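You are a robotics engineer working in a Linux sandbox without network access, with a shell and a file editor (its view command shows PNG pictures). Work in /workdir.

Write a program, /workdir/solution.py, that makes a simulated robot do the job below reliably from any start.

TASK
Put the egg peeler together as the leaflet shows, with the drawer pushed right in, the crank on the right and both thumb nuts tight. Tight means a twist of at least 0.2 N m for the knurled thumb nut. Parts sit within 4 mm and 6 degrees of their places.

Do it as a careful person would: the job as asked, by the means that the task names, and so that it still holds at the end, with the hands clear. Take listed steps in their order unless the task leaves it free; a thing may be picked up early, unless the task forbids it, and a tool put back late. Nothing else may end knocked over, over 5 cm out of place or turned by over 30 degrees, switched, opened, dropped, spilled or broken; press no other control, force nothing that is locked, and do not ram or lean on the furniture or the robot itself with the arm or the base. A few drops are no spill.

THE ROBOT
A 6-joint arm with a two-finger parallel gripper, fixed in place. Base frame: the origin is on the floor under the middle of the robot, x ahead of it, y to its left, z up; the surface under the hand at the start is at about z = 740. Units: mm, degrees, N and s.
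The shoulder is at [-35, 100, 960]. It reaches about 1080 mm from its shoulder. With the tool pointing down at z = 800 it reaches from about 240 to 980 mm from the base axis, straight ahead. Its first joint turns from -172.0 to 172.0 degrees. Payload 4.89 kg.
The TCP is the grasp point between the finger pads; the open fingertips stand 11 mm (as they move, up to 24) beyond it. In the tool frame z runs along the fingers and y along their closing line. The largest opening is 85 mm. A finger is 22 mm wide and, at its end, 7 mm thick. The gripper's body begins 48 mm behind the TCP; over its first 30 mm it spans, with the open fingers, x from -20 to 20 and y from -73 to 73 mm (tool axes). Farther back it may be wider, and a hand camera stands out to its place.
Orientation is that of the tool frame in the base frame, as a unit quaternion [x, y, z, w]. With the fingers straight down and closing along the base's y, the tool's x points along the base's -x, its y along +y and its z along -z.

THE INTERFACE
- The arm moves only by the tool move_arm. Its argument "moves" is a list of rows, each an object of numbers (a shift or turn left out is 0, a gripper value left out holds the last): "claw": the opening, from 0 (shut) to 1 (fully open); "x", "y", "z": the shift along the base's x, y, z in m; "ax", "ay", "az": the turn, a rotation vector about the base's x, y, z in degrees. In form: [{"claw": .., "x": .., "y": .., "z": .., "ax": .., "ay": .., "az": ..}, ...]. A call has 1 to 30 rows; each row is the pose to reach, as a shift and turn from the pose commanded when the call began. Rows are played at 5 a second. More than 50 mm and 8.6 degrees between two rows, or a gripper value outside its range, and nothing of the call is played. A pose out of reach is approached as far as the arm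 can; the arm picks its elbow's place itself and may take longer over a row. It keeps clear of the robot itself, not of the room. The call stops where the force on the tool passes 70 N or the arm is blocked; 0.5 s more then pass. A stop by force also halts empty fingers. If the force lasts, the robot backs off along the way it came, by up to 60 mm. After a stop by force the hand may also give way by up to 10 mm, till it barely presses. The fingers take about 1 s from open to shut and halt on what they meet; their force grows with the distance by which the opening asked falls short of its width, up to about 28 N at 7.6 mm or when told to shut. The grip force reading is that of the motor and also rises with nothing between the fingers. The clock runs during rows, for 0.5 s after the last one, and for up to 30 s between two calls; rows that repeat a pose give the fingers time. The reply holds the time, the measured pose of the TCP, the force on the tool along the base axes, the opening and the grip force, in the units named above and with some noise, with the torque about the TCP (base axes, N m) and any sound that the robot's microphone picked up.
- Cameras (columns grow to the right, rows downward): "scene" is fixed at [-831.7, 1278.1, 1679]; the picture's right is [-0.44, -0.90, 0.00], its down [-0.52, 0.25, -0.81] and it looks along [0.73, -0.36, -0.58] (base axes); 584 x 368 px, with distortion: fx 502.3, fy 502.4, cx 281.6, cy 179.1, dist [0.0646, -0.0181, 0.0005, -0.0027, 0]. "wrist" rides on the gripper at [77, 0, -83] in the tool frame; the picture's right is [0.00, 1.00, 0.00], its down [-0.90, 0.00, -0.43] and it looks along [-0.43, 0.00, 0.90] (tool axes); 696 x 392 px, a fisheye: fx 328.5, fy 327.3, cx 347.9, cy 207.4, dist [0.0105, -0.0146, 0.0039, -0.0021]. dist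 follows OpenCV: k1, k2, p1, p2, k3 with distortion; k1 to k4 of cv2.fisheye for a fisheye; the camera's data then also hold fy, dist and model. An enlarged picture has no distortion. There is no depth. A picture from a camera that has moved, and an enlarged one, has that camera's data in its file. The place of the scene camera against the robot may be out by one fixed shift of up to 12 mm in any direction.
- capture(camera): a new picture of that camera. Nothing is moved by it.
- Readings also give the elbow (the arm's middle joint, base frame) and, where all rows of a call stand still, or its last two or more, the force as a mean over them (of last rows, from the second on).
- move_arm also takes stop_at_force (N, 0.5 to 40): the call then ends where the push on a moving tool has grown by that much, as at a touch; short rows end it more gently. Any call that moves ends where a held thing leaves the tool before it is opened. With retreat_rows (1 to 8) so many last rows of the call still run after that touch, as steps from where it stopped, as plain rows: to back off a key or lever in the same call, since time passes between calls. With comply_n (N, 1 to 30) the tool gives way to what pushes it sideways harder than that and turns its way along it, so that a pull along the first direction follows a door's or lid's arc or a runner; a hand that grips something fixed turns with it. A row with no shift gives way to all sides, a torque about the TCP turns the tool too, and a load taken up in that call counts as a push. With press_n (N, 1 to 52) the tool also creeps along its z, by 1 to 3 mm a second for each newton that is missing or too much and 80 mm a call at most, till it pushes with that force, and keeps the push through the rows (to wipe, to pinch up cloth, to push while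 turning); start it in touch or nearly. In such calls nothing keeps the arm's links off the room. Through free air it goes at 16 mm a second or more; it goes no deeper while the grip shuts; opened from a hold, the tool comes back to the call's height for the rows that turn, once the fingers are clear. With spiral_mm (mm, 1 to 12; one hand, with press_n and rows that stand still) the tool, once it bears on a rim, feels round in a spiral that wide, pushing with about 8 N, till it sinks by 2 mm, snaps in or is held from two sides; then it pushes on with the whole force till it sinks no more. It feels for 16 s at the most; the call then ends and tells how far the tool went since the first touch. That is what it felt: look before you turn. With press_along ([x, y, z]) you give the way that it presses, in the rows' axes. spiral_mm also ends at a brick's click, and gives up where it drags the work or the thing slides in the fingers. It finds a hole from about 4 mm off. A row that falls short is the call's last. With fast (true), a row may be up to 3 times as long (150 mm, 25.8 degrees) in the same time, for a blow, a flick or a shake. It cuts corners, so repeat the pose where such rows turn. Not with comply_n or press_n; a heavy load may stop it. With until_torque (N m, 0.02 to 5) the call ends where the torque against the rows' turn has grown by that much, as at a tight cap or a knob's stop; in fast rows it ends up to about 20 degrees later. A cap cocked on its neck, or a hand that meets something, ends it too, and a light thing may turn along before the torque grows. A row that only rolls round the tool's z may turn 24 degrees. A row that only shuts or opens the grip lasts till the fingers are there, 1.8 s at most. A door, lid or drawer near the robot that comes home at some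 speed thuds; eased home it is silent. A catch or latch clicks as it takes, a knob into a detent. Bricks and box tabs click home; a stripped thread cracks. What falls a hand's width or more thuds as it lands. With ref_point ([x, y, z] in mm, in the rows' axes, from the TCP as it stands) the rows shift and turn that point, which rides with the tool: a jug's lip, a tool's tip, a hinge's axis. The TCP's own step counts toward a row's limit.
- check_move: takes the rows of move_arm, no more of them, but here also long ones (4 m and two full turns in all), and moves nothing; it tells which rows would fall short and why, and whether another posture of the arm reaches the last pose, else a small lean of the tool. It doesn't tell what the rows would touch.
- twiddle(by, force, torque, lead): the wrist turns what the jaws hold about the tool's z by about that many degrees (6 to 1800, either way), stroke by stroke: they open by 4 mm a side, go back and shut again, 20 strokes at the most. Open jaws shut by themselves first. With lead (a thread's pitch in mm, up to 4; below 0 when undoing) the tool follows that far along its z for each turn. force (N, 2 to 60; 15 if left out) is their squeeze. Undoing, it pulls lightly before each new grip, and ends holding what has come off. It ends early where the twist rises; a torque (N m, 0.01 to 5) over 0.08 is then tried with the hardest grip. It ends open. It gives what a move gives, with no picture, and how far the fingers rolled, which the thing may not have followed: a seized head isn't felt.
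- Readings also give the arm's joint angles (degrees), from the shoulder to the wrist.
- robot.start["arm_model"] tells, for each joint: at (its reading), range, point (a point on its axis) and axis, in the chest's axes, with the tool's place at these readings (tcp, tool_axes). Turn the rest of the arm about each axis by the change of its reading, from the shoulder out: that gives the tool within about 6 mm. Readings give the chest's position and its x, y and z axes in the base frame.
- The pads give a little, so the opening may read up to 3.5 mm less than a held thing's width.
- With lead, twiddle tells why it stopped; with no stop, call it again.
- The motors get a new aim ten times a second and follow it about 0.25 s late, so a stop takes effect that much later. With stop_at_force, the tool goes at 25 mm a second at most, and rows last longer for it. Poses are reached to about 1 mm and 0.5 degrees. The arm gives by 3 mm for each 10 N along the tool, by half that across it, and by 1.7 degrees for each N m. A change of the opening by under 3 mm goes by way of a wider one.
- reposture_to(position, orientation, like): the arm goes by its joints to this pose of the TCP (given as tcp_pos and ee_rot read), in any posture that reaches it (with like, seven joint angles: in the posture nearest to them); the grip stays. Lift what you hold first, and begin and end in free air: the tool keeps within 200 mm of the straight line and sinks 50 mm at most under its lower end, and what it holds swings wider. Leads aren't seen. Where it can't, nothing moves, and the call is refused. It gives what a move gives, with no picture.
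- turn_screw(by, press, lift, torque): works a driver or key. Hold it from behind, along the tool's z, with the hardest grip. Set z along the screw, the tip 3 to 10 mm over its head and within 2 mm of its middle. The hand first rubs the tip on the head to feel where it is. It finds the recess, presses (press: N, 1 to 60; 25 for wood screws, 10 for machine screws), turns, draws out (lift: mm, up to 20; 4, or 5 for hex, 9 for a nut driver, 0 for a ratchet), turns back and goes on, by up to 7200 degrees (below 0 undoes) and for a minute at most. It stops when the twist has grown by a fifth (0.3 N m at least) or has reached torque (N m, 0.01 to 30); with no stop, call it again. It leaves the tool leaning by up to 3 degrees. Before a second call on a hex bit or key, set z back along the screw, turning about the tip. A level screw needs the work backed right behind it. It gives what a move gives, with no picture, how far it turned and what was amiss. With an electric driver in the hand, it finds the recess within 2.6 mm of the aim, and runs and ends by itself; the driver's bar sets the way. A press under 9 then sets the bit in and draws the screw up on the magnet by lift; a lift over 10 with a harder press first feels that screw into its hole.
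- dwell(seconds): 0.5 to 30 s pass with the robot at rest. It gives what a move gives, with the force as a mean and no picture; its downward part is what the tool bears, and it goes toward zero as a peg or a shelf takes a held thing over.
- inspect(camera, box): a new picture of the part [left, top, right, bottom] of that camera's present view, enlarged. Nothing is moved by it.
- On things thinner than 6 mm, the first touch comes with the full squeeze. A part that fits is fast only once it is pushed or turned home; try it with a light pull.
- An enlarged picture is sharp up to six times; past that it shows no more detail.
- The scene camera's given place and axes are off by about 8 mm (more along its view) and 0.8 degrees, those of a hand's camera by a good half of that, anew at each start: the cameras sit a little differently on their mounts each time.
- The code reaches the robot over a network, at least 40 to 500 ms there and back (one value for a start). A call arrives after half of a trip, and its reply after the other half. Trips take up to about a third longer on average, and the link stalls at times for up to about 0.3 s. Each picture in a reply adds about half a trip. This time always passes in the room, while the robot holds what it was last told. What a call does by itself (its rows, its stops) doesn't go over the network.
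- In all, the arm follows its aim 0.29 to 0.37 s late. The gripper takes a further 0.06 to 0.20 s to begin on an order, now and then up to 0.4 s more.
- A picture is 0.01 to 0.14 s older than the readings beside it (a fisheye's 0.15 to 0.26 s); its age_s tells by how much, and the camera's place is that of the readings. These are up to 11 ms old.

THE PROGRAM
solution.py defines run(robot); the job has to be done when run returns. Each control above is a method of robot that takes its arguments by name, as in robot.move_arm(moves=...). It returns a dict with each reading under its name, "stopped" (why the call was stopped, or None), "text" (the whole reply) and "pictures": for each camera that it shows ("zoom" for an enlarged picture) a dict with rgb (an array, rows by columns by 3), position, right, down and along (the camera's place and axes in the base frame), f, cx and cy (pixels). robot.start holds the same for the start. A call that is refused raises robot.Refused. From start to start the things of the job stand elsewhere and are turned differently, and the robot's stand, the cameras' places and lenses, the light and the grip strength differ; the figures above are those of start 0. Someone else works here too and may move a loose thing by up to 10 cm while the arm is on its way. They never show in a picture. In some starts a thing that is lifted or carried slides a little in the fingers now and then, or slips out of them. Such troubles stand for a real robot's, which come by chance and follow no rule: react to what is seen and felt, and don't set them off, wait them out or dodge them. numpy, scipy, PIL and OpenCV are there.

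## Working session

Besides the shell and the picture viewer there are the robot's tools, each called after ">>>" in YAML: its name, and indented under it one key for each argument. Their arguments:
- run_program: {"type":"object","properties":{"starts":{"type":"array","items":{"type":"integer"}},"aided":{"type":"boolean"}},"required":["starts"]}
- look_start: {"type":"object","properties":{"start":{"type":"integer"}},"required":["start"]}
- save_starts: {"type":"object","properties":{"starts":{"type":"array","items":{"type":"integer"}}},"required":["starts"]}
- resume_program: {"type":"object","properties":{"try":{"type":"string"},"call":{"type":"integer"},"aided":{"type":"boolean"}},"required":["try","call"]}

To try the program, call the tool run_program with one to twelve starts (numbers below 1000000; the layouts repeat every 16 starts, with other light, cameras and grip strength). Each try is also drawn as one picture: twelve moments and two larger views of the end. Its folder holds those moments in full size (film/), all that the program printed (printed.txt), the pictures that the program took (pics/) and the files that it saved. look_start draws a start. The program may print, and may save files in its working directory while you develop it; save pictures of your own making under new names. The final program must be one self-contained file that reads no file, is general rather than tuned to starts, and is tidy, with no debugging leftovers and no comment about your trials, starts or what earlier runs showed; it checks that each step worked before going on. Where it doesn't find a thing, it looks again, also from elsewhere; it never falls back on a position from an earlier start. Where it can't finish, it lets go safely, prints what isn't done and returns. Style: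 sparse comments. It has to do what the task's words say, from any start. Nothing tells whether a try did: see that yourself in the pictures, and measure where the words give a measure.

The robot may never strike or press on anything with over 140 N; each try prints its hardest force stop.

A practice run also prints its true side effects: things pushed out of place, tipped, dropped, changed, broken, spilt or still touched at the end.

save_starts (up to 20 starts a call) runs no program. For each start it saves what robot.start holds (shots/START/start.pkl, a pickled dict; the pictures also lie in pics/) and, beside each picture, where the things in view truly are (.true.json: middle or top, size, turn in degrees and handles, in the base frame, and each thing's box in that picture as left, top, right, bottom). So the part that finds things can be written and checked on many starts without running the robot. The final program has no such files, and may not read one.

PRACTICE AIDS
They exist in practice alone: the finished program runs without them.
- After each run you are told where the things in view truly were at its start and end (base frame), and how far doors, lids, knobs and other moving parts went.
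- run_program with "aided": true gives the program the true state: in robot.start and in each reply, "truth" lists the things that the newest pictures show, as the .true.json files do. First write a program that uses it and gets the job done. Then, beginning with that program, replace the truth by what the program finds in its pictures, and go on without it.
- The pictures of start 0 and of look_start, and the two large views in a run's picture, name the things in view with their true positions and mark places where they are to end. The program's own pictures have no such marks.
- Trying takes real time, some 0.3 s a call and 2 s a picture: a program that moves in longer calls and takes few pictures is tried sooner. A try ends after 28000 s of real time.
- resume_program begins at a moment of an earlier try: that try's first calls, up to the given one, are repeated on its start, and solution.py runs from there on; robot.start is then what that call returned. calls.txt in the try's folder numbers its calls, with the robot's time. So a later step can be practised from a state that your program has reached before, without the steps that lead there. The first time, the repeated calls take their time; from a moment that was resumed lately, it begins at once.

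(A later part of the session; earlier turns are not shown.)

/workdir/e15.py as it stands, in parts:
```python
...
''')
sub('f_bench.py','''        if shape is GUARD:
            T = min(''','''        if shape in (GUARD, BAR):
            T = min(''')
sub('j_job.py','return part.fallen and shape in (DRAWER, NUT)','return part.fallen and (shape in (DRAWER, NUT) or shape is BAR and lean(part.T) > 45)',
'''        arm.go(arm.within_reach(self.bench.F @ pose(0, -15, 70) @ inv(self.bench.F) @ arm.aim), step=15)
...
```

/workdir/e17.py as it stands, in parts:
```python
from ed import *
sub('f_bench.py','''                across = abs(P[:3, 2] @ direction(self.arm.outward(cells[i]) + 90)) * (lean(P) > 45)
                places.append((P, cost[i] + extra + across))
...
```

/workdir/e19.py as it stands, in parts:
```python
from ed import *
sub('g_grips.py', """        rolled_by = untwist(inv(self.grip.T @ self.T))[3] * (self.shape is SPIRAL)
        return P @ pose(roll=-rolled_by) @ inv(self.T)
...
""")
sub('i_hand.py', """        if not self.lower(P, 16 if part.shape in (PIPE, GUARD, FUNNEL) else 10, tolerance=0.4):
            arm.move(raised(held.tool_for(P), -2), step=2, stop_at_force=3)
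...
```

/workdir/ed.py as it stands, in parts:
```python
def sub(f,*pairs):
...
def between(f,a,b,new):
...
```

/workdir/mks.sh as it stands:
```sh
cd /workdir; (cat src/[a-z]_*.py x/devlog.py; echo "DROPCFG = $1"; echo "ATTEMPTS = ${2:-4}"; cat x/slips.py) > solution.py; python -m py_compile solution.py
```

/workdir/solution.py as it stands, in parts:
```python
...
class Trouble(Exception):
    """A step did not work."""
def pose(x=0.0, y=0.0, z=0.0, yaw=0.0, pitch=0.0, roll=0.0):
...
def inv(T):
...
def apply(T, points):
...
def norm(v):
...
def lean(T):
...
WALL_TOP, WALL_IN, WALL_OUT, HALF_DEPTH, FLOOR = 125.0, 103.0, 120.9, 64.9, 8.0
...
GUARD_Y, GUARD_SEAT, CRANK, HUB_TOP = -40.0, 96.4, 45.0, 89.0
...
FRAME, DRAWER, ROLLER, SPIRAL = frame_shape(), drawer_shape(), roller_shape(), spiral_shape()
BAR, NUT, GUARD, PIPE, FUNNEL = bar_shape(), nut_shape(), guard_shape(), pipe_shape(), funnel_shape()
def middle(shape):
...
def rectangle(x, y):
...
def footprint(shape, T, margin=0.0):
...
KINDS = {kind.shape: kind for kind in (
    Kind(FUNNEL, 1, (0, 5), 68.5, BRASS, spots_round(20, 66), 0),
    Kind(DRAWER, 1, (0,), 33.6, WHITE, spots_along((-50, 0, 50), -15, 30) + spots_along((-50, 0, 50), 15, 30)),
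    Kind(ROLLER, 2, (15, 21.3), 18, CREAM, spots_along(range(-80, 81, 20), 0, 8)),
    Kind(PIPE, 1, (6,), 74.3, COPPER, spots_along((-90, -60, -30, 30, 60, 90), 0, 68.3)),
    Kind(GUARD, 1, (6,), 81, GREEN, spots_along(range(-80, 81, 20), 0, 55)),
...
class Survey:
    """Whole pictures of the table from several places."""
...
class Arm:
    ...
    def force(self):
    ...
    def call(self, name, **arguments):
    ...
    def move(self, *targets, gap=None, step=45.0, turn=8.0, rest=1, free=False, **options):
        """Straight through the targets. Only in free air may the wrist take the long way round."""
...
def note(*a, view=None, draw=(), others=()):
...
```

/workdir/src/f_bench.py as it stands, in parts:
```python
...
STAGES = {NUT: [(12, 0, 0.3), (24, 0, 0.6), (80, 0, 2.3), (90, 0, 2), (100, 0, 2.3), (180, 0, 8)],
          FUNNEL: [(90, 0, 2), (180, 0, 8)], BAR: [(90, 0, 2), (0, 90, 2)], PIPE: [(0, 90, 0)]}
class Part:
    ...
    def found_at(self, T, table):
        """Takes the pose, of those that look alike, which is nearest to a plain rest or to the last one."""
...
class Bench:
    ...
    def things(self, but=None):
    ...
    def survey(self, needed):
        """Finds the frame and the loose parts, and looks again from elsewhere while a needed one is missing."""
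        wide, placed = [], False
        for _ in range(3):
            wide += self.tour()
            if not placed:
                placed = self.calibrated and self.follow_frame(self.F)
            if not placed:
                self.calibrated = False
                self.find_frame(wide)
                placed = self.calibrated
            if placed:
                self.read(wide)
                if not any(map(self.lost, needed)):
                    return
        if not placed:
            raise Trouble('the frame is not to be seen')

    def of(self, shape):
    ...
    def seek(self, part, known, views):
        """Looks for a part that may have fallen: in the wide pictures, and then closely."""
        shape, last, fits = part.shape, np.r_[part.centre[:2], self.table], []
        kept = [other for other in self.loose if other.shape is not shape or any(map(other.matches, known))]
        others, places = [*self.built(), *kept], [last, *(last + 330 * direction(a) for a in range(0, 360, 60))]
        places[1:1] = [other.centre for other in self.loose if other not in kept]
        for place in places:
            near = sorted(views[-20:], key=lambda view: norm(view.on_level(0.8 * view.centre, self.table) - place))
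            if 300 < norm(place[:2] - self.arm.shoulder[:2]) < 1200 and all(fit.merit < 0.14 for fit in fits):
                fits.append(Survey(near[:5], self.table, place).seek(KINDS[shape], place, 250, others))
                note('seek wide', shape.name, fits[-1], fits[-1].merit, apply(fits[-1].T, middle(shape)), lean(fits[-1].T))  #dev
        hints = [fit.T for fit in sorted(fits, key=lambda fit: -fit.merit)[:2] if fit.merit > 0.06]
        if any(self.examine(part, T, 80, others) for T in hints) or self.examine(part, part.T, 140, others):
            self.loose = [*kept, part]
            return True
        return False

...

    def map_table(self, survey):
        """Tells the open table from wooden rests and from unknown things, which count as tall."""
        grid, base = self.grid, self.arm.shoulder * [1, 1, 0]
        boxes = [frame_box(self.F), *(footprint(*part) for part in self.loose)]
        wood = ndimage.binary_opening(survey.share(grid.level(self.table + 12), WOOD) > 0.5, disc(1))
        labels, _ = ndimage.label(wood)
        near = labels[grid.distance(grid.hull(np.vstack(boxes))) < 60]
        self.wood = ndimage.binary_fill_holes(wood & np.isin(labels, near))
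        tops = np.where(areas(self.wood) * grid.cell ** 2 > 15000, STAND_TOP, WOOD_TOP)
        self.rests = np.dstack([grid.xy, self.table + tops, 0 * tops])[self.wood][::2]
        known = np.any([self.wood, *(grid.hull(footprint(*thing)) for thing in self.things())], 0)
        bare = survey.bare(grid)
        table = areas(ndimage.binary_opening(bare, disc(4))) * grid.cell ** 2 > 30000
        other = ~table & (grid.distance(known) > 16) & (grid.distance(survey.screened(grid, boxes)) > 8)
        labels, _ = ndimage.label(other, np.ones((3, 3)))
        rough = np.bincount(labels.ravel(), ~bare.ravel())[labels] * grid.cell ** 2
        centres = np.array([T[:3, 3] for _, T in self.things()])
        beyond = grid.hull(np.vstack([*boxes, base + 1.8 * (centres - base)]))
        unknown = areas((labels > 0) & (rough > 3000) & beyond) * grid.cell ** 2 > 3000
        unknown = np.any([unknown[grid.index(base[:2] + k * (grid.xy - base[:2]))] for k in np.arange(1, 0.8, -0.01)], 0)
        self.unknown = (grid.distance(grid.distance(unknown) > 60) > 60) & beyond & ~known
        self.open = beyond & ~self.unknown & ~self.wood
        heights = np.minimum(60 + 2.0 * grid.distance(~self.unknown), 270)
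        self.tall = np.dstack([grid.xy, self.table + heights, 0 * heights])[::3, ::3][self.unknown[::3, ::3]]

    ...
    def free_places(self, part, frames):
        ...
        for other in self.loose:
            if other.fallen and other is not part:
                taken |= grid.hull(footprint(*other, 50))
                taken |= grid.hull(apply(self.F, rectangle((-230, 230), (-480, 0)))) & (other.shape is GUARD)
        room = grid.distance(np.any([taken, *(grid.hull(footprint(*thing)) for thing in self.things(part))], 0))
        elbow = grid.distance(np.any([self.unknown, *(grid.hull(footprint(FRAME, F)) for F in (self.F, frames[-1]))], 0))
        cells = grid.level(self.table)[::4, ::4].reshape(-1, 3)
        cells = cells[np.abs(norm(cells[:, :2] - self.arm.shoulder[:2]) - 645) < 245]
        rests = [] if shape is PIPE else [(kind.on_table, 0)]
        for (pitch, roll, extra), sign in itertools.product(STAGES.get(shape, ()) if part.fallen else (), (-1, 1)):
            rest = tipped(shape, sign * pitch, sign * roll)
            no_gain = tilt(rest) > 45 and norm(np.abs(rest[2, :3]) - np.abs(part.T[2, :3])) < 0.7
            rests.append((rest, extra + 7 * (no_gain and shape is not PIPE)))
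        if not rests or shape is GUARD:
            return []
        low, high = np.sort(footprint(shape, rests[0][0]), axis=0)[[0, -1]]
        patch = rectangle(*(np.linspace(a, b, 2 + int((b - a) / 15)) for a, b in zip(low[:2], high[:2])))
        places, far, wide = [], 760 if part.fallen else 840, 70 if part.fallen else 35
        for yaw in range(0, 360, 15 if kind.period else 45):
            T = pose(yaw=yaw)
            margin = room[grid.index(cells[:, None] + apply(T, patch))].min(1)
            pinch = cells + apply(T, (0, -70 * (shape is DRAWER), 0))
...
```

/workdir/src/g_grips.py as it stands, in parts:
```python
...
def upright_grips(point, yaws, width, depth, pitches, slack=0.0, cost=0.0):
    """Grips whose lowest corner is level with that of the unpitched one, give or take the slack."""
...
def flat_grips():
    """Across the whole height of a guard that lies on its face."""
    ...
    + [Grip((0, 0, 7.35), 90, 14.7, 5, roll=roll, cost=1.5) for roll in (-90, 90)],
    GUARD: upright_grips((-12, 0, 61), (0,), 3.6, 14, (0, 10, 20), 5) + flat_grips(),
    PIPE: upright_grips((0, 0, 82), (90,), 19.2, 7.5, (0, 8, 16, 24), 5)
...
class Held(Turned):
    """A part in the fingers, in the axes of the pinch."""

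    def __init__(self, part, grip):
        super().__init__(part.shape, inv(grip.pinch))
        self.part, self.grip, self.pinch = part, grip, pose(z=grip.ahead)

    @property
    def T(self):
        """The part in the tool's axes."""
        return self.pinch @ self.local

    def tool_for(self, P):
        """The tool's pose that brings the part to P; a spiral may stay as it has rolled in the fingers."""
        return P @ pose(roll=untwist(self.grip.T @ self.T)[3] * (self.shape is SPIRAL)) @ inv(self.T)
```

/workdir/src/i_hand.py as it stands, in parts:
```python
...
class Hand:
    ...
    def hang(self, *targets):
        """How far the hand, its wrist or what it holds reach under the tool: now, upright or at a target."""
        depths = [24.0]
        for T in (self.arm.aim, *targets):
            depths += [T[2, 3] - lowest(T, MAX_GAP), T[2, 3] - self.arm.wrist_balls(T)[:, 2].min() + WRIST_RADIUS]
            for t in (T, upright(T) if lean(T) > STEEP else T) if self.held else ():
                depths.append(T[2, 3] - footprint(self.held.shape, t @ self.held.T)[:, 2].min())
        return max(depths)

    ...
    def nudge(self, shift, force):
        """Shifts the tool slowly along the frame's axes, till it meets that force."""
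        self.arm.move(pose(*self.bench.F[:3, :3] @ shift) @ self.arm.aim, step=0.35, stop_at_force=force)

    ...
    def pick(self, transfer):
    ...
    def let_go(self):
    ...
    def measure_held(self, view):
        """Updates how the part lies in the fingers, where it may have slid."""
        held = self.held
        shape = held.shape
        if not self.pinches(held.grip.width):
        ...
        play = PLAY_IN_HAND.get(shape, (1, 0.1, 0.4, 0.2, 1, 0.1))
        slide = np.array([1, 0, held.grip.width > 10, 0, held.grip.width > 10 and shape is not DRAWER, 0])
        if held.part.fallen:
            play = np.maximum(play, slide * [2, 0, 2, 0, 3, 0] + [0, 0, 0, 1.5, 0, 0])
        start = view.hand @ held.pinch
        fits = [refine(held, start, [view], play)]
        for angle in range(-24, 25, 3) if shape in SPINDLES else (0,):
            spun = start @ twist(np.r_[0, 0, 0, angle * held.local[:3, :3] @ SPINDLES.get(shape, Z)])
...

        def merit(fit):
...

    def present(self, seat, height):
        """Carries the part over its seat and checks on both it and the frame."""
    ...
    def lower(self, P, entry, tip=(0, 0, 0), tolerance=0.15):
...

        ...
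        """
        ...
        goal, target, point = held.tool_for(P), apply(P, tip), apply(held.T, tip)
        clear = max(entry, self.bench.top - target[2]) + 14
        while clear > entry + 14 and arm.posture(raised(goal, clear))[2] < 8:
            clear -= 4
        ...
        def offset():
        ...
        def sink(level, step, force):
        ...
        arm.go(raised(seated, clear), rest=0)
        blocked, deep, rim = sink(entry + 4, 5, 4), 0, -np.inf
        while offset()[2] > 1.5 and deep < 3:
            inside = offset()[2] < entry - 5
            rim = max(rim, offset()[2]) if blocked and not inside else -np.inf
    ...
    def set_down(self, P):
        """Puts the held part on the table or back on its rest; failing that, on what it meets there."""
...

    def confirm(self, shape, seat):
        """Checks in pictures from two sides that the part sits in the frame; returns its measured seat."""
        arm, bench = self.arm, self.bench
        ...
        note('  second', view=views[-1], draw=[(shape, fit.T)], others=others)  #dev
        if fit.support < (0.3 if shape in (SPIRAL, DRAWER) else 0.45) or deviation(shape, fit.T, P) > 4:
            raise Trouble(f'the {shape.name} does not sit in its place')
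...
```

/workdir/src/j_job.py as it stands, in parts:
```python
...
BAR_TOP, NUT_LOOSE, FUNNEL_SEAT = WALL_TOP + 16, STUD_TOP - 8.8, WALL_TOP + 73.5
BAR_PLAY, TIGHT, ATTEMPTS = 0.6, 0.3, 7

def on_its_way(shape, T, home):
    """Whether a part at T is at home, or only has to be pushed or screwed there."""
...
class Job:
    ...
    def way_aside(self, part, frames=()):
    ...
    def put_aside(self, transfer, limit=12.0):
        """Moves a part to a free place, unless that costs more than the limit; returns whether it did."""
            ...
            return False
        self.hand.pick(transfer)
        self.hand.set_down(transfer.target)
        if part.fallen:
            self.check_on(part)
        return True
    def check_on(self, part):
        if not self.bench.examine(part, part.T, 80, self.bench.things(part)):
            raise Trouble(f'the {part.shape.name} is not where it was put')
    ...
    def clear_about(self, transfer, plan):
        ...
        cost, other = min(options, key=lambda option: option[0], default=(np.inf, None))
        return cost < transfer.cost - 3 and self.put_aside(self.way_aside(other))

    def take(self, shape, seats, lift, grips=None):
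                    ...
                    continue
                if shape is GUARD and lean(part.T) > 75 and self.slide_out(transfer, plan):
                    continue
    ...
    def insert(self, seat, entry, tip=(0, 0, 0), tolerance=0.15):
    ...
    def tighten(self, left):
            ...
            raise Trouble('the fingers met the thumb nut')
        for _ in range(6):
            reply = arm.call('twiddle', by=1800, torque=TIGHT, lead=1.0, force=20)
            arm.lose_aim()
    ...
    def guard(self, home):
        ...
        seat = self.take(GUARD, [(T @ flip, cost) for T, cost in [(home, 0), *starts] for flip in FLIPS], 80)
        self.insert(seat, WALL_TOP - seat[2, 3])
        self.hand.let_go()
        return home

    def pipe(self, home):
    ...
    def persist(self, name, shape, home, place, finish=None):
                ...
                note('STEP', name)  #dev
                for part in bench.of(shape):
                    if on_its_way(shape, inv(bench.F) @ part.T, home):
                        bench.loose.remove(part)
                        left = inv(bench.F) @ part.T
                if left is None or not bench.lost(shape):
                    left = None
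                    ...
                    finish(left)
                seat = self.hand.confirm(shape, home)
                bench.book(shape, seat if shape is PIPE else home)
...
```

```bash
cd /workdir; grep -n -A60 "STEP splash guard" runs/030_start119/log.txt | cut -c1-230 | head -80
```

```text
141: 251  868.5 STEP splash guard
142- 251  868.5 take splash guard 0.12 0 [51.85 -0.02 -0.07] [147.12  -0.     0.  ]
143- 253  872.5 spot splash guard <0.93 n193> [-0.51  1.23 -0.   -0.    0.    0.17] #42
144- 255  877.7 descend None [ 0.06 -0.32  0.2  -0.12  0.08  0.06] [ 0.6 -0.1 -0.6]
145- 256  879.7 grip 4.10 3.60 34.20 [ 0.07 -0.03  0.12]
146- 257  882.2 lifted 4.10 [-0.29  0.09 -0.44] [ 0.01  0.01 -0.03]
147- 258  884.3 STOPPED stopped in row 7: the held thing left the tool; the commanded pose is now the measured one
148- 258  884.3 TROUBLE it slipped out of the fingers 
149- 285  928.7 follow <0.76 n1372> [ 0.05 -0.27  0.    0.    0.    0.04]
150- 285  928.7 loose [('water funnel', [431.1, 578.8, 744.6, -0.0]), ('spray pipe', [414.3, 370.3, 745.6, 51.8])]
151- 285  928.7 seek wide splash guard <0.88 n542> 0.20 [451.63 347.07 755.92] 76.05
152- 294  980.2 seek close splash guard <0.71 n817> 0.28 [451.16 347.88 757.16] [ 0.7  -0.66  0.27] #43
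153- 294  980.2   also #44
154- 294  980.2   also #45
155- 294  980.2   also #46
156: 294  980.2 STEP splash guard
157- 294  980.2 aside splash guard inf
158- 294  980.2 take splash guard 132.40 0.00 [ 46.42   0.01 -15.43] [147.16   0.   -85.  ]
159- 294  980.2 TROUBLE the splash guard is out of reach 
160- 321 1056.7 follow <0.75 n1371> [-0.01  0.02  0.    0.    0.   -0.02]
161- 321 1056.7 loose [('water funnel', [430.3, 580.8, 744.6, 0.0]), ('spray pipe', [414.2, 370.1, 745.6, 52.0])]
162- 321 1056.7 seek wide splash guard <0.87 n732> 0.28 [451.26 347.05 757.32] 74.99
163- 330 1107.5 seek close splash guard <0.71 n814> 0.28 [451.02 347.89 757.27] [ 0.7  -0.67  0.26] #47
164- 330 1107.5   also #48
165- 330 1107.5   also #49
166- 330 1107.5   also #50
167: 330 1107.5 STEP splash guard
168- 330 1107.5 aside splash guard inf
169- 330 1107.5 take splash guard 129.25 0.00 [ 46.43  -0.03 -15.18] [147.14   0.   -85.  ]
170- 330 1107.5 TROUBLE the splash guard is out of reach 
171- 357 1176.0 follow <0.75 n1379> [-0.01  0.05  0.    0.    0.    0.02]
172- 357 1176.0 loose [('water funnel', [430.2, 578.0, 744.6, -0.0]), ('spray pipe', [414.2, 370.4, 745.6, 51.9]), ('splash guard', [425.2, 318.0, 745.6, 46.4])]
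173- 357 1176.0 seek wide splash guard <0.90 n431> 0.17 [452.07 347.2  755.24] 75.52
174- 366 1225.0 seek close splash guard <0.69 n823> 0.27 [450.94 347.83 756.92] [ 0.7  -0.66  0.27] #51
175- 366 1225.0   also #52
176- 366 1225.0   also #53
177- 366 1225.0   also #54
178: 366 1225.0 STEP splash guard
179- 366 1225.0 aside splash guard inf
180- 366 1225.0 take splash guard 132.04 0.00 [ 46.49   0.02 -15.41] [147.16   0.   -85.  ]
181- 366 1225.0 TROUBLE the splash guard is out of reach 
182- 393 1292.2 follow <0.74 n1407> [ 0.09 -0.01  0.   -0.    0.    0.02]
183- 393 1292.2 loose [('water funnel', [431.3, 578.9, 744.6, -0.0]), ('spray pipe', [414.1, 370.1, 745.6, 52.0])]
184- 393 1292.2 seek wide splash guard <0.79 n802> 0.26 [451.11 347.13 756.72] 75.49
185- 402 1343.1 seek close splash guard <0.74 n813> 0.30 [450.99 347.71 757.05] [ 0.7  -0.67  0.26] #55
186- 402 1343.1   also #56
187- 402 1343.1   also #57
188- 402 1343.1   also #58
189: 402 1343.1 STEP splash guard
190- 402 1343.1 aside splash guard inf
191- 402 1343.1 take splash guard 127.21 0.00 [ 46.4   -0.04 -15.09] [147.18   0.   -85.  ]
192- 402 1343.1 TROUBLE the splash guard is out of reach 
193- 429 1413.9 follow <0.74 n1373> [ 0.06 -0.04  0.    0.    0.   -0.01]
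194- 429 1413.9 loose [('water funnel', [430.9, 579.1, 744.6, -0.0]), ('spray pipe', [414.1, 370.6, 745.6, 51.9])]
195- 429 1413.9 seek wide splash guard <0.85 n583> 0.21 [451.11 347.33 756.6 ] 75.80
196- 438 1465.4 seek close splash guard <0.73 n815> 0.30 [451.01 347.79 757.15] [ 0.7  -0.67  0.26] #59
197- 438 1465.4   also #60
198- 438 1465.4   also #61
199- 438 1465.4   also #62
200: 438 1465.4 STEP splash guard
201- 438 1465.4 aside splash guard inf
202- 438 1465.4 take splash guard 125.45 0.00 [ 46.41  -0.04 -15.18] [147.16   0.   -85.  ]
203- 438 1465.4 TROUBLE the splash guard is out of reach 
204- 465 1536.4 follow <0.74 n1346> [-0.11  0.03  0.    0.   -0.   -0.  ]
205- 465 1536.4 loose [('water funnel', [434.5, 581.3, 739.6, -0.0]), ('spray pipe', [413.9, 370.1, 745.6, 52.1])]
206- 465 1536.4 seek wide splash guard <0.86 n449> 0.15 [451.39 347.18 755.74] 75.95
207- 474 1588.1 seek close splash guard <0.73 n815> 0.30 [451.03 347.98 757.21] [ 0.7  -0.66  0.28] #63
208- 474 1588.1   also #64
209- 474 1588.1   also #65
210- 474 1588.1   also #66
211: 474 1588.1 STEP splash guard
212- 474 1588.1 aside splash guard inf
213- 474 1588.1 take splash guard 134.28 0.00 [ 46.44   0.03 -16.  ] [147.16   0.   -85.  ]
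214- 474 1588.1 TROUBLE the splash guard is out of reach 
```

```bash
cd /workdir; grep -n -E "twiddle|TROUBLE|seek|STEP .*nut" runs/030_start118/log.txt | cut -c1-330 | head -50; grep -h twiddle runs/030_start1{17,19,20,22,23,24,29}/log.txt | cut -c1-300 | head -30
```

```text
94: 168  405.5 STEP left nut
105: 186  507.2 twiddle [-0.11  0.28  2.39] 0.69 0]] | fingers rolled: 1050.0 | strokes: 7
106: 188  577.4 twiddle [-0.38  0.43  5.69] 0.36 0]] | fingers rolled: 1050.0 | strokes: 7
107: 190  653.2 twiddle [0.44 0.66 5.09] 0.16 0]] | fingers rolled: 1050.0 | strokes: 7
108: 192  725.3 twiddle [-1.14  2.56  6.09] 0.73 0]] | fingers rolled: 871.0 | strokes: 7
109: 194  796.9 twiddle [ 0.4  -0.23  6.49] 0.69 0]] | fingers rolled: 871.0 | strokes: 7
110: 196  865.1 twiddle [-0.26  0.02  5.09] 0.69 0]] | fingers rolled: 578.0 | strokes: 7
111: 199  870.8 TROUBLE the thumb nut is not tight: None 
114: 226  921.0 seek wide thumb nut <0.52 n396> 0.11 [203.06 958.33 780.96] 47.38
115: 226  921.0 seek wide thumb nut <0.54 n53> 0.01 [354.97 916.97 748.61] 15.61
116: 226  921.0 seek wide thumb nut <0.52 n400> 0.11 [200.95 962.37 780.15] 55.44
117: 226  921.0 seek wide thumb nut <0.51 n482> 0.12 [198.48 960.55 784.16] 65.24
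118: 226  921.0 seek wide thumb nut <0.61 n386> 0.15 [198.43 960.31 783.73] 62.14
119: 235  976.5 seek close thumb nut <0.61 n439> 0.22 [202.01 960.21 784.38] [-0.48 -0.75  0.45] #33
123: 235  976.5 STEP left nut
177: 298 1133.7 TROUBLE the thumb nut does not go in 
184: 335 1208.7 seek wide thumb nut <0.51 n505> 0.13 [200.48 961.47 780.56] 54.35
185: 335 1208.7 seek wide thumb nut <0.83 n337> 0.22 [275.26 838.4  887.9 ] 2.56
186: 344 1261.2 seek close thumb nut <0.93 n421> 0.41 [275.27 839.4  887.68] [-0.03 -0.01  1.  ] #45
190: 344 1261.2 STEP left nut
192: 348 1370.8 twiddle [-0.4   0.96  1.25] 0.41 0]] | fingers rolled: 491.0 | strokes: 9 | stopped: the twist at the wrist rose to the torque asked for
195: 354 1380.7 STEP right nut
206: 372 1483.4 twiddle [-0.68  0.48  2.79] 0.65 0]] | fingers rolled: 1050.0 | strokes: 7
207: 374 1553.5 twiddle [-0.29  0.15  4.79] 0.70 0]] | fingers rolled: 1050.0 | strokes: 7
208: 376 1637.2 twiddle [-0.51  0.39  5.79] 0.23 0]] | fingers rolled: 625.0 | strokes: 10
209: 378 1708.8 twiddle [-0.91 -0.76  5.89] 0.41 0]] | fingers rolled: 779.0 | strokes: 7
211: 380 1740.6 twiddle [-0.57 -0.15  5.89] 0.16 0]] | fingers rolled: 209.0 | strokes: 4 | stopped: the twist at the wrist rose to the torque asked for
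 195  577.3 twiddle [ 0.6  -0.12  2.38] 0.47 0]] | fingers rolled: 1050.0 | strokes: 7
 197  646.5 twiddle [0.06 0.17 4.88] 0.57 0]] | fingers rolled: 1050.0 | strokes: 7
 199  722.6 twiddle [-0.   -0.02  6.18] 0.11 0]] | fingers rolled: 1050.0 | strokes: 7
 201  740.4 twiddle [-0.   -0.02  6.18] 0.26 0]] | fingers rolled: 1.0 | strokes: 2 | stopped: the twist at the wrist rose to the torque asked for
 225  857.5 twiddle [ 0.28 -0.31  1.98] 0.46 0]] | fingers rolled: 1070.0 | strokes: 7
 228  929.0 twiddle [ 0.35 -0.12  3.98] 0.67 0]] | fingers rolled: 1070.0 | strokes: 7
 231 1007.4 twiddle [-0.49  1.12  6.88] 0.26 0]] | fingers rolled: 517.0 | strokes: 10 | stopped: the twist at the wrist rose to the torque asked for
 197  512.3 twiddle [0.15 0.21 1.69] 0.26 0]] | fingers rolled: 1040.0 | strokes: 7
 199  583.5 twiddle [-0.05  0.46  6.39] 0.87 0]] | fingers rolled: 1040.0 | strokes: 7
 201  606.1 twiddle [0.12 0.35 4.79] 0.11 0]] | fingers rolled: 123.0 | strokes: 3 | stopped: the twist at the wrist rose to the torque asked for
 241  758.9 twiddle [-0.38  0.47  1.99] 0.89 0]] | fingers rolled: 1060.0 | strokes: 7
 243  829.2 twiddle [0.45 0.29 5.29] 0.69 0]] | fingers rolled: 1060.0 | strokes: 7
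 245  860.4 twiddle [0.76 0.21 6.09] 0.23 0]] | fingers rolled: 161.0 | strokes: 4 | stopped: the twist at the wrist rose to the torque asked for
 249  695.9 twiddle [0.65 0.19 3.13] 0.94 0]] | fingers rolled: 1030.0 | strokes: 7
 251  764.6 twiddle [ 1.08 -0.55  4.53] 0.72 0]] | fingers rolled: 1030.0 | strokes: 7
 253  796.5 twiddle [ 0.8  -0.09  5.03] 0.34 0]] | fingers rolled: 112.0 | strokes: 4 | stopped: the twist at the wrist rose to the torque asked for
 293  945.4 twiddle [-0.05  0.17  0.63] 0.57 0]] | fingers rolled: 1040.0 | strokes: 7
 295 1014.6 twiddle [0.36 0.14 4.73] 0.58 0]] | fingers rolled: 1040.0 | strokes: 7
 297 1037.5 twiddle [ 0.13 -0.3   6.03] 0.11 0]] | fingers rolled: 124.0 | strokes: 3 | stopped: the twist at the wrist rose to the torque asked for
 271  832.3 twiddle [ 0.3  -0.24  1.59] 0.69 0]] | fingers rolled: 1020.0 | strokes: 7
 273  902.6 twiddle [-0.09  0.22  3.99] 0.58 0]] | fingers rolled: 1020.0 | strokes: 7
 275  933.5 twiddle [-0.21  0.03  4.49] 0.26 0]] | fingers rolled: 127.0 | strokes: 4 | stopped: the twist at the wrist rose to the torque asked for
 299 1055.9 twiddle [ 0.27 -0.56  1.29] 0.72 0]] | fingers rolled: 1040.0 | strokes: 7
 301 1126.6 twiddle [-0.45  0.05  4.89] 0.57 0]] | fingers rolled: 1040.0 | strokes: 7
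 303 1148.1 twiddle [-0.62 -0.63  5.99] 0.23 0]] | fingers rolled: 97.0 | strokes: 3 | stopped: the twist at the wrist rose to the torque asked for
 195  545.5 twiddle [0.24 0.22 2.74] 0.70 0]] | fingers rolled: 1040.0 | strokes: 7
 197  616.9 twiddle [0.71 0.61 3.84] 0.51 0]] | fingers rolled: 1040.0 | strokes: 7
 199  661.4 twiddle [-0.17  0.06  5.64] 0.00 0]] | fingers rolled: 205.0 | strokes: 5 | stopped: the twist at the wrist rose to the torque asked for
 239  818.5 twiddle [0.18 0.02 1.64] 0.62 0]] | fingers rolled: 1050.0 | strokes: 7
 241  889.8 twiddle [0.03 0.15 6.34] 0.89 0]] | fingers rolled: 1050.0 | strokes: 7
```

```bash
cd /workdir; cp -r src src_030; cp solution.py sol_030.py; cat > e20.py <<'EOF'
from ed import *
sub('g_grips.py',
"    GUARD: upright_grips((-12, 0, 61), (0,), 3.6, 14, (0, 10, 20), 5) + flat_grips(),",
"""    GUARD: [grip for x, z, cost in ((0, 54, 0), (0, 61, 1), (-15, 58, 2), (15, 58, 2))
            for grip in upright_grips((x, 0, z), (0,), 3.6, 17, (0, 10, 20), 5, cost)] + flat_grips(),""",
'''    """A part in the fingers, in the axes of the pinch."""
''','''    """A part in the fingers, in the axes of the pinch. A plate is seen edge-on, and may have slid by the slack."""
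''',
"        self.part, self.grip, self.pinch = part, grip, pose(z=grip.ahead)\n",
"        self.part, self.grip, self.pinch = part, grip, pose(z=grip.ahead)\n        self.slack = 20.0 * (grip.width < 4)\n")
sub('i_hand.py',
"footprint(self.held.shape, t @ self.held.T)[:, 2].min())","footprint(self.held.shape, t @ self.held.T)[:, 2].min() + self.held.slack)",
'''        """Shifts the tool slowly along the frame's axes, till it meets that force."""
        self.arm.move(''','''        """Shifts the tool slowly along the frame's axes; returns whether it met that force."""
        return self.arm.move(''',
"""        slide = np.array([1, 0, held.grip.width > 10, 0, held.grip.width > 10 and shape is not DRAWER, 0])
        if held.part.fallen:
            play = np.maximum(play, slide * [2, 0, 2, 0, 3, 0] + [0, 0, 0, 1.5, 0, 0])
""","""        slide = np.array([1, 0, held.grip.width > 10, 0, held.grip.width > 10 and shape is not DRAWER, 0])
        if held.slack:
            play, slide = (0, 0.1, 0, 0.2, 0, 0.1), np.zeros(6)
        if held.part.fallen:
            play = np.maximum(play, slide * [2, 0, 2, 0, 3, 0] + [0, 0, 0, 1.5, 0, 0])
""",
"""        clear = max(entry, self.bench.top - target[2]) + 14
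        while clear > entry + 14 and""","""        clear = max(entry, self.bench.top - target[2]) + held.slack + 14
        while clear > entry + held.slack + 14 and""",
"""        blocked, deep, rim = sink(entry + 4, 5, 4), 0, -np.inf
        while offset()[2] > 1.5 and deep < 3:
""","""        blocked, deep, rim = sink(entry + held.slack + 4, 5, 4), 0, -np.inf
        for _ in range(40):
            if offset()[2] < 1.5 or deep >= 3:
                break
""",
'''    def confirm(self, shape, seat):
''','''    def confirm(self, shape, seat, seen):
''',
"        if fit.support < (0.3 if shape in (SPIRAL, DRAWER) else 0.45) or deviation",
"        if fit.support < (0.3 if shape in (SPIRAL, DRAWER) else 0.45 if seen else 0.6) or deviation")
sub('j_job.py',
"BAR_PLAY, TIGHT, ATTEMPTS = 0.6, 0.3, 7","BAR_PLAY, ATTEMPTS = 0.6, 7\nTIGHT = (0.3,) * 4 + (0.24,) * 4  # N m, call by call: a weak grip slips before the higher twist",
"        for _ in range(6):\n            reply = arm.call('twiddle', by=1800, torque=TIGHT,","        for torque in TIGHT:\n            reply = arm.call('twiddle', by=1800, torque=torque,",
"""        for _ in range(3):
            self.hand.present(seat, entry + 70)""","""        for _ in range(1 if self.hand.held.slack else 3):
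            self.hand.present(seat, entry + 70)""",
"""        self.insert(seat, WALL_TOP - seat[2, 3])
        self.hand.let_go()""","""        self.insert(seat, WALL_TOP - seat[2, 3])
        if seat[2, 3] < GUARD_SEAT + 1 and not self.hand.nudge(-10 * Z, 8):
            raise Trouble('the splash guard does not bear on its seat')
        self.hand.let_go()""",
"""                for part in bench.of(shape):
                    if on_its_way(shape, inv(bench.F) @ part.T, home):
                        bench.loose.remove(part)
                        left = inv(bench.F) @ part.T
""","""                seen = [part for part in bench.of(shape) if on_its_way(shape, inv(bench.F) @ part.T, home)]
                for part in seen:
                    bench.loose.remove(part)
                    left = inv(bench.F) @ part.T
""",
"self.hand.confirm(shape, home)","self.hand.confirm(shape, home, bool(seen))",
"""        self.hand.pick(transfer)
        self.hand.set_down(transfer.target)
""","""        self.hand.pick(transfer)
        part.fallen |= lean(transfer.target) > 20
        self.hand.set_down(transfer.target)
""",
"self.bench.examine(part, part.T, 80, self.bench.things(part))","self.bench.examine(part, [(part.T, 80)], self.bench.things(part))",
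"        return cost < transfer.cost - 3 and self.put_aside(self.way_aside(other))",
"        return cost < transfer.cost - 3 and self.put_aside(self.way_aside(other), np.clip(transfer.cost - cost, 12, 35))",
"shape is GUARD and lean(part.T) > 75","shape is GUARD and lean(part.T) > 68")
between('f_bench.py',"        hints = [fit.T for fit in sorted(fits","    def map_table",
'''        hints = [(fit.T, 80) for fit in sorted(fits, key=lambda fit: -fit.merit)[:2] if fit.merit > 0.06]
        if norm(last - self.F[:3, 3]) < 125:
            hints.insert(0, (part.T, 80))
        found = self.examine(part, [*hints, (part.T, 140)], others)
        if found:
            self.loose = [*kept, part]
        return found

    def examine(self, part, hints, others):
        """Finds a part, any way up, in pictures from several sides; each hint is a pose and a radius about it."""
        shape, merit, best = part.shape, 0.13, None
        for guess, radius in hints:
            centre = apply(guess, middle(shape))
            centre[2] = self.table + 15 if radius > 100 else centre[2]
            size = max(radius, radius - 50 + norm(shape.points - middle(shape)).max())
            sides = [(turn, pitch, 200 + size / 2) for turn, pitch in ((-100, 12), (0, -25), (0, 18), (100, 12))]
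            views = self.views(centre, centre + rectangle((-size, size), (-size, size)), sides)
            if len(views) < 2:
                continue
            fit = Survey(views, self.table, centre).seek(KINDS[shape], centre, radius, others, [guess])
            note('seek close', shape.name, fit, fit.merit, apply(fit.T, middle(shape)), fit.T[:3, 2], view=views[0], draw=[(shape, fit.T)])  #dev
            for view in views[1:]: note('  also', view=view, draw=[(shape, fit.T)])  #dev
            if fit.merit > merit:
                merit, best = fit.merit, fit.T
            if merit > 0.26:
                break
        if best is not None:
            part.found_at(best, self.table)
        return best is not None

''')
sub('f_bench.py',
"""        rests = [] if shape is PIPE else [(kind.on_table, 0)]
        for (pitch, roll, extra), sign in itertools.product(STAGES.get(shape, ()) if part.fallen else (), (-1, 1)):
""","""        rests = [] if shape is PIPE else [(kind.on_table, 0)]
        stages = STAGES.get(shape, ()) if part.fallen else [(0, 90, 16)] * (shape is PIPE)
        for (pitch, roll, extra), sign in itertools.product(stages, (-1, 1)):
""",
"        if not rests or shape is GUARD:","        if shape is GUARD:")
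EOF
python e20.py && sh mk.sh; cat src/h_plan.py; grep -n "def refine" -A45 src/c_vision.py; grep -n "def scan" -A22 src/c_vision.py
```

```text
# ---------------------------------------------------------------- planning room for the drawer

MOVING_COST = {DRAWER: 2.5, NUT: 1.5, BAR: 1.3, ROLLER: 2.0, SPIRAL: 3.0, FUNNEL: 6.0}


class FramePlan:
    """Where to walk the frame to, so that its front is free and within reach, and which parts to put aside for it.

    The frame is too heavy to lift. It turns in steps about pivots near its middle, so each step may also shift it.
    """
    CELL, HALF, TURN, TURNS = 5.0, 36, 7.5, 48

    def __init__(self, bench):
        self.bench, self.parts = bench, [part for part in bench.loose if part.shape in MOVING_COST]
        self.grid = grid = Grid([bench.F[:3, 3]], self.CELL * (self.HALF + 64), self.CELL)
        at = bench.grid.index(grid.xy)
        standing = [footprint(*part) for part in bench.loose if part.shape not in MOVING_COST]
        tall = np.any([bench.unknown[at], *map(grid.hull, standing)], 0)
        masks = [tall | ~bench.open[at], tall, *(grid.hull(footprint(*part)) for part in self.parts)]
        self.spectra = fft.rfft2(np.array(masks, np.float32))
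        self.inner = slice(64, 64 + 2 * self.HALF + 1)
        self.centres = grid.xy[self.inner, self.inner]
        self.bits = 1 << np.arange(len(self.parts))
        costs = [MOVING_COST[part.shape] + part.stubborn for part in self.parts]
        self.weights = ((np.arange(1 << len(self.parts))[:, None] & self.bits) > 0) @ costs
        _, _, cost, mask = (a[self.HALF, self.HALF] for a in self.layer(0, 3))
        self.cost, self.path = cost + self.weights[mask], []
        if self.cost > 1:
            mask = self.search(mask)
        self.aside = [part for part, bit in zip(self.parts, self.bits) if mask & bit]

    def overlap(self, yaw, *rectangles):
        """For each place of the frame, the area that each mask has within these rectangles of the frame's."""
        middle = pose(*self.centres[self.HALF, self.HALF], 0, yaw)
        stamp = np.any([self.grid.hull(apply(middle, rectangle(*r))) for r in rectangles], 0).astype(np.float32)
        areas = fft.irfft2(self.spectra * fft.rfft2(fft.ifftshift(stamp)).conj())
        return np.rint(areas[:, self.inner, self.inner]) * self.CELL ** 2

    def layer(self, turn, margin):
        """For one heading: the cost of passing and the parts in the way, and the same for staying there."""
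        yaw = heading(self.bench.F) + turn * self.TURN
        x, y = WALL_OUT + margin, HALF_DEPTH + margin
        body = self.overlap(yaw, ((-x, x), (-y, y)))
        about = self.overlap(yaw, ((-x - 35, x + 35), (-y - 35, y + 35)))
        way = self.overlap(yaw, ((-100 - margin, 100 + margin), (-196 - margin, 0)), ((-22 - margin, 22 + margin), (-232 - margin, 0)))
        air = self.overlap(yaw, ((-105, 105), (-270, 0)), ((0, 170 + margin), (-15, 95)))

        def radius(x, y):
            return norm(self.centres + apply(pose(yaw=yaw), (x, y, 0))[:2] - self.bench.arm.shoulder[:2])
        passing = body[0] / 100 + about[0] / 1e5 + 0.05 * (radius(0, 0) - 880).clip(0)
        beyond = np.max([radius(0, 0) - 850, radius(0, -215) - 910, radius(-POST_X, -POST_Y) - 890,
                         radius(POST_X, -POST_Y) - 890, 420 - radius(0, -270)], 0) + margin
        staying = way[0] / 10 + (air[1] + about[1]) / 1000 + 2 * beyond.clip(0) + 0.01 * (beyond + 40).clip(0)
        blocking = way[2:] > 0
        for i, part in enumerate(self.parts):
            blocking[i] = blocking[i] & (part.shape is not DRAWER) | (air[2 + i] > 0) & (part.shape is FUNNEL)
            pinch = apply(part.T, (0, -70 * (part.shape is DRAWER), 0))[:2]
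            local = (pinch - self.centres) @ pose(yaw=yaw)[:2, :2]
            room = norm((np.abs(local) - [WALL_OUT, HALF_DEPTH]).clip(0))
            staying += ~blocking[i] * (0.008 * (80 - room).clip(0))
            blocking[i] |= room < 36 + margin
        return passing, np.tensordot(self.bits, body[2:] > 0, 1), staying, np.tensordot(self.bits, blocking, 1)

    def shifts(self, turn):
        """The cells by which a step may shift the frame: more across its panels than along them."""
        cells = np.array(list(itertools.product(range(-2, 3), repeat=2)))
        local = cells * self.CELL @ pose(yaw=heading(self.bench.F) + turn * self.TURN)[:2, :2]
        return cells[norm(local / [5.5, 12.0]) <= 1]

    def search(self, best_mask):
        """Sweeps through the headings once for each grip, carrying along which parts each way disturbs."""
        passing, touched, staying, blocking = map(np.array, zip(*(self.layer(turn, 9) for turn in range(self.TURNS))))
        cost, mask = np.full(passing.shape, np.inf), np.zeros(passing.shape, int)
        cost[0, self.HALF, self.HALF] = 0
        sweeps = []
        for _ in range(4):
            results = [self.sweep(cost + 1, mask.copy(), sense, passing, touched) for sense in (1, -1)]
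            totals = [c + self.weights[m] for c, m, _ in results]
            which = (totals[1] < totals[0]).astype(int)
            cost, mask = (np.choose(which, [result[k] for result in results]) for k in (0, 1))
            sweeps.append((which, [result[2] for result in results]))
            total = cost + staying + self.weights[mask | blocking]
            end = np.unravel_index(total.argmin(), total.shape)
            if total[end] < self.cost:
                self.cost, self.path = total[end], self.trace(end, sweeps)
                best_mask = mask[end] | blocking[end]
        return best_mask

    def sweep(self, cost, mask, sense, passing, touched):
        came = np.full(cost.shape + (2,), 99, np.int8)
        for k in range(self.TURNS + self.TURNS // 2):
            a, b = k * sense % self.TURNS, (k + 1) * sense % self.TURNS
            padded, marks = np.pad(cost[a], 2, constant_values=np.inf), np.pad(mask[a], 2)
            for shift in self.shifts((k + 0.5) * sense):
                window = tuple(slice(2 - d, 2 - d + len(cost[a])) for d in shift)
                c, m = padded[window] + passing[b] + 0.09 + 0.004 * shift @ shift, marks[window] | touched[b]
                better = c + self.weights[m] < cost[b] + self.weights[mask[b]]
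                cost[b][better], mask[b][better], came[b][better] = c[better], m[better], shift
        return cost, mask, came

    def trace(self, state, sweeps):
        """The way to a state, as (sense, pose) after each step."""
        path = []
        for which, came in sweeps[::-1]:
            sense, came = 1 - 2 * which[state], came[which[state]]
            while came[state][0] != 99:
                turn, *cell = state
                path.append((sense, pose(*self.centres[tuple(cell)], self.bench.table, heading(self.bench.F) + turn * self.TURN)))
                state = ((turn - sense) % self.TURNS, *(cell - came[state]))
        return path[::-1]
145:def refine(shape, T, views, freedom, others=(), spreads=(2.0, 1.2, 0.7, 0.4, 0.3, 0.3), mount=None):
146-    """Least squares on the edges. freedom holds each axis's prior spread; a given mount is fitted too."""
147-    weight = 1 / np.maximum(np.r_[freedom, [8] * 3, [1] * 3], 1e-3) ** 2
148-    size, start, fit = 6 if mount is None else 12, T, Fit(T)
149-    for spread in spreads:
150-        rows, errors, weights, hits = [], [], [], []
151-        for view in views:
152-            p = Probes(shape, T, view, 3 * spread, others)
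153-            if p.count:
154-                wide = np.maximum(spread * p.scale, 0.7)
155-                offset, good = p.offsets(wide)
156-                rows.append(np.c_[p.by_pose, p.by_mount][:, :size])
157-                errors.append(offset)
158-                weights.append(good / (1 + (offset / wide) ** 2) ** 2 / (4 * wide ** 2))
159-                hits.append(good * (np.abs(offset) < np.maximum(0.6 * p.scale, 1.0)))
160-        if not rows:
161-            return Fit(T)
162-        J, e, w, hit = map(np.concatenate, (rows, errors, weights, hits))
163-        drift = np.r_[untwist(inv(start) @ T), np.zeros(6) if mount is None else untwist(mount)]
164-        H = J.T @ (J * w[:, None]) + np.diag(weight[:size])
165-        d = np.linalg.solve(H, J.T @ (w * e) - (weight * drift)[:size])
166-        T = T @ twist(d)
167-        if mount is not None:
168-            mount = mount @ twist(d[6:])
169-            for view in views:
170-                view.T = view.given @ mount
171-        fit = Fit(T, float(hit.mean()), len(hit), np.sqrt(np.diag(np.linalg.inv(H))), mount)
172-    return fit
173-
174-
175-
176-def settle(shape, T, views, others=()):
177-    """The fit of a part that may lie any way up, from a rough pose."""
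178-    level, axes = levelled(shape, T)
179-    levers = [norm(np.cross(level.points, axis)).max() for axis in (X, Y, Z)]
180-    steps = np.r_[1.2, 1.2, 2, np.degrees(1.5 / np.maximum(levers, 20))]
181-    for spans in ((4, 4, 3, 0, 0, 3), (0, 2, 3, 5, 3, 0), (3, 3, 0, 0, 0, 3)):
182-        axes = scan(level, axes, views, 1.01 * steps * spans, steps, others)
183-    fit = refine(level, axes, views, [4] * 3 + [8] * 3, others, (2, 1.5, 1.0, 0.7, 0.4, 0.3))
184-    fit.T = fit.T @ level.local
185-    return fit
125:def scan(shape, T, views, spans, steps, others=()):
126-    """The pose on a grid about T at which most edge points meet an edge."""
127-    grid = np.array(list(itertools.product(*(np.arange(-int(s / h), int(s / h) + 1) * h
128-                                             for s, h in zip(spans, steps)))), np.float32)
129-    lever = np.radians(norm(shape.points).max())
130-    reach, blur = norm(spans[:3]) + lever * norm(spans[3:]), 0.4 * max(steps[:3])
131-    total = np.zeros(len(grid))
132-    for view in views:
133-        p = Probes(shape, T, view, reach, others, max(1, len(shape.points) // 250))
134-        if p.count:
135-            width = max(1, int(round(blur * np.median(p.scale))))
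136-            peaks = p.strength * (p.slope >= ndimage.maximum_filter1d(p.slope, 3, axis=1))
137-            soft = ndimage.gaussian_filter1d(ndimage.maximum_filter1d(peaks, 2 * width + 1, axis=1), width, axis=1)
138-            soft = np.pad(soft - 0.5 * ndimage.uniform_filter1d(soft, 12 * width + 1, axis=1), ((0, 0), (1, 1)))
139-            at = np.rint(grid @ p.by_pose.T.astype(np.float32) + p.half + 1).astype(np.int32).clip(0, 2 * p.half + 2)
140-            total += soft[np.arange(p.count), at].sum(1)
141-    total -= 1e-3 * norm(grid)
142-    return T @ twist(grid[total.argmax()].astype(float))
143-
144-
145-def refine(shape, T, views, freedom, others=(), spreads=(2.0, 1.2, 0.7, 0.4, 0.3, 0.3), mount=None):
146-    """Least squares on the edges. freedom holds each axis's prior spread; a given mount is fitted too."""
147-    weight = 1 / np.maximum(np.r_[freedom, [8] * 3, [1] * 3], 1e-3) ** 2
```

```bash
cd /workdir; sh mks.sh "{'bearing bar':0,'splash guard':1,'spray pipe':0}" 4
```

```text
(no output)
```

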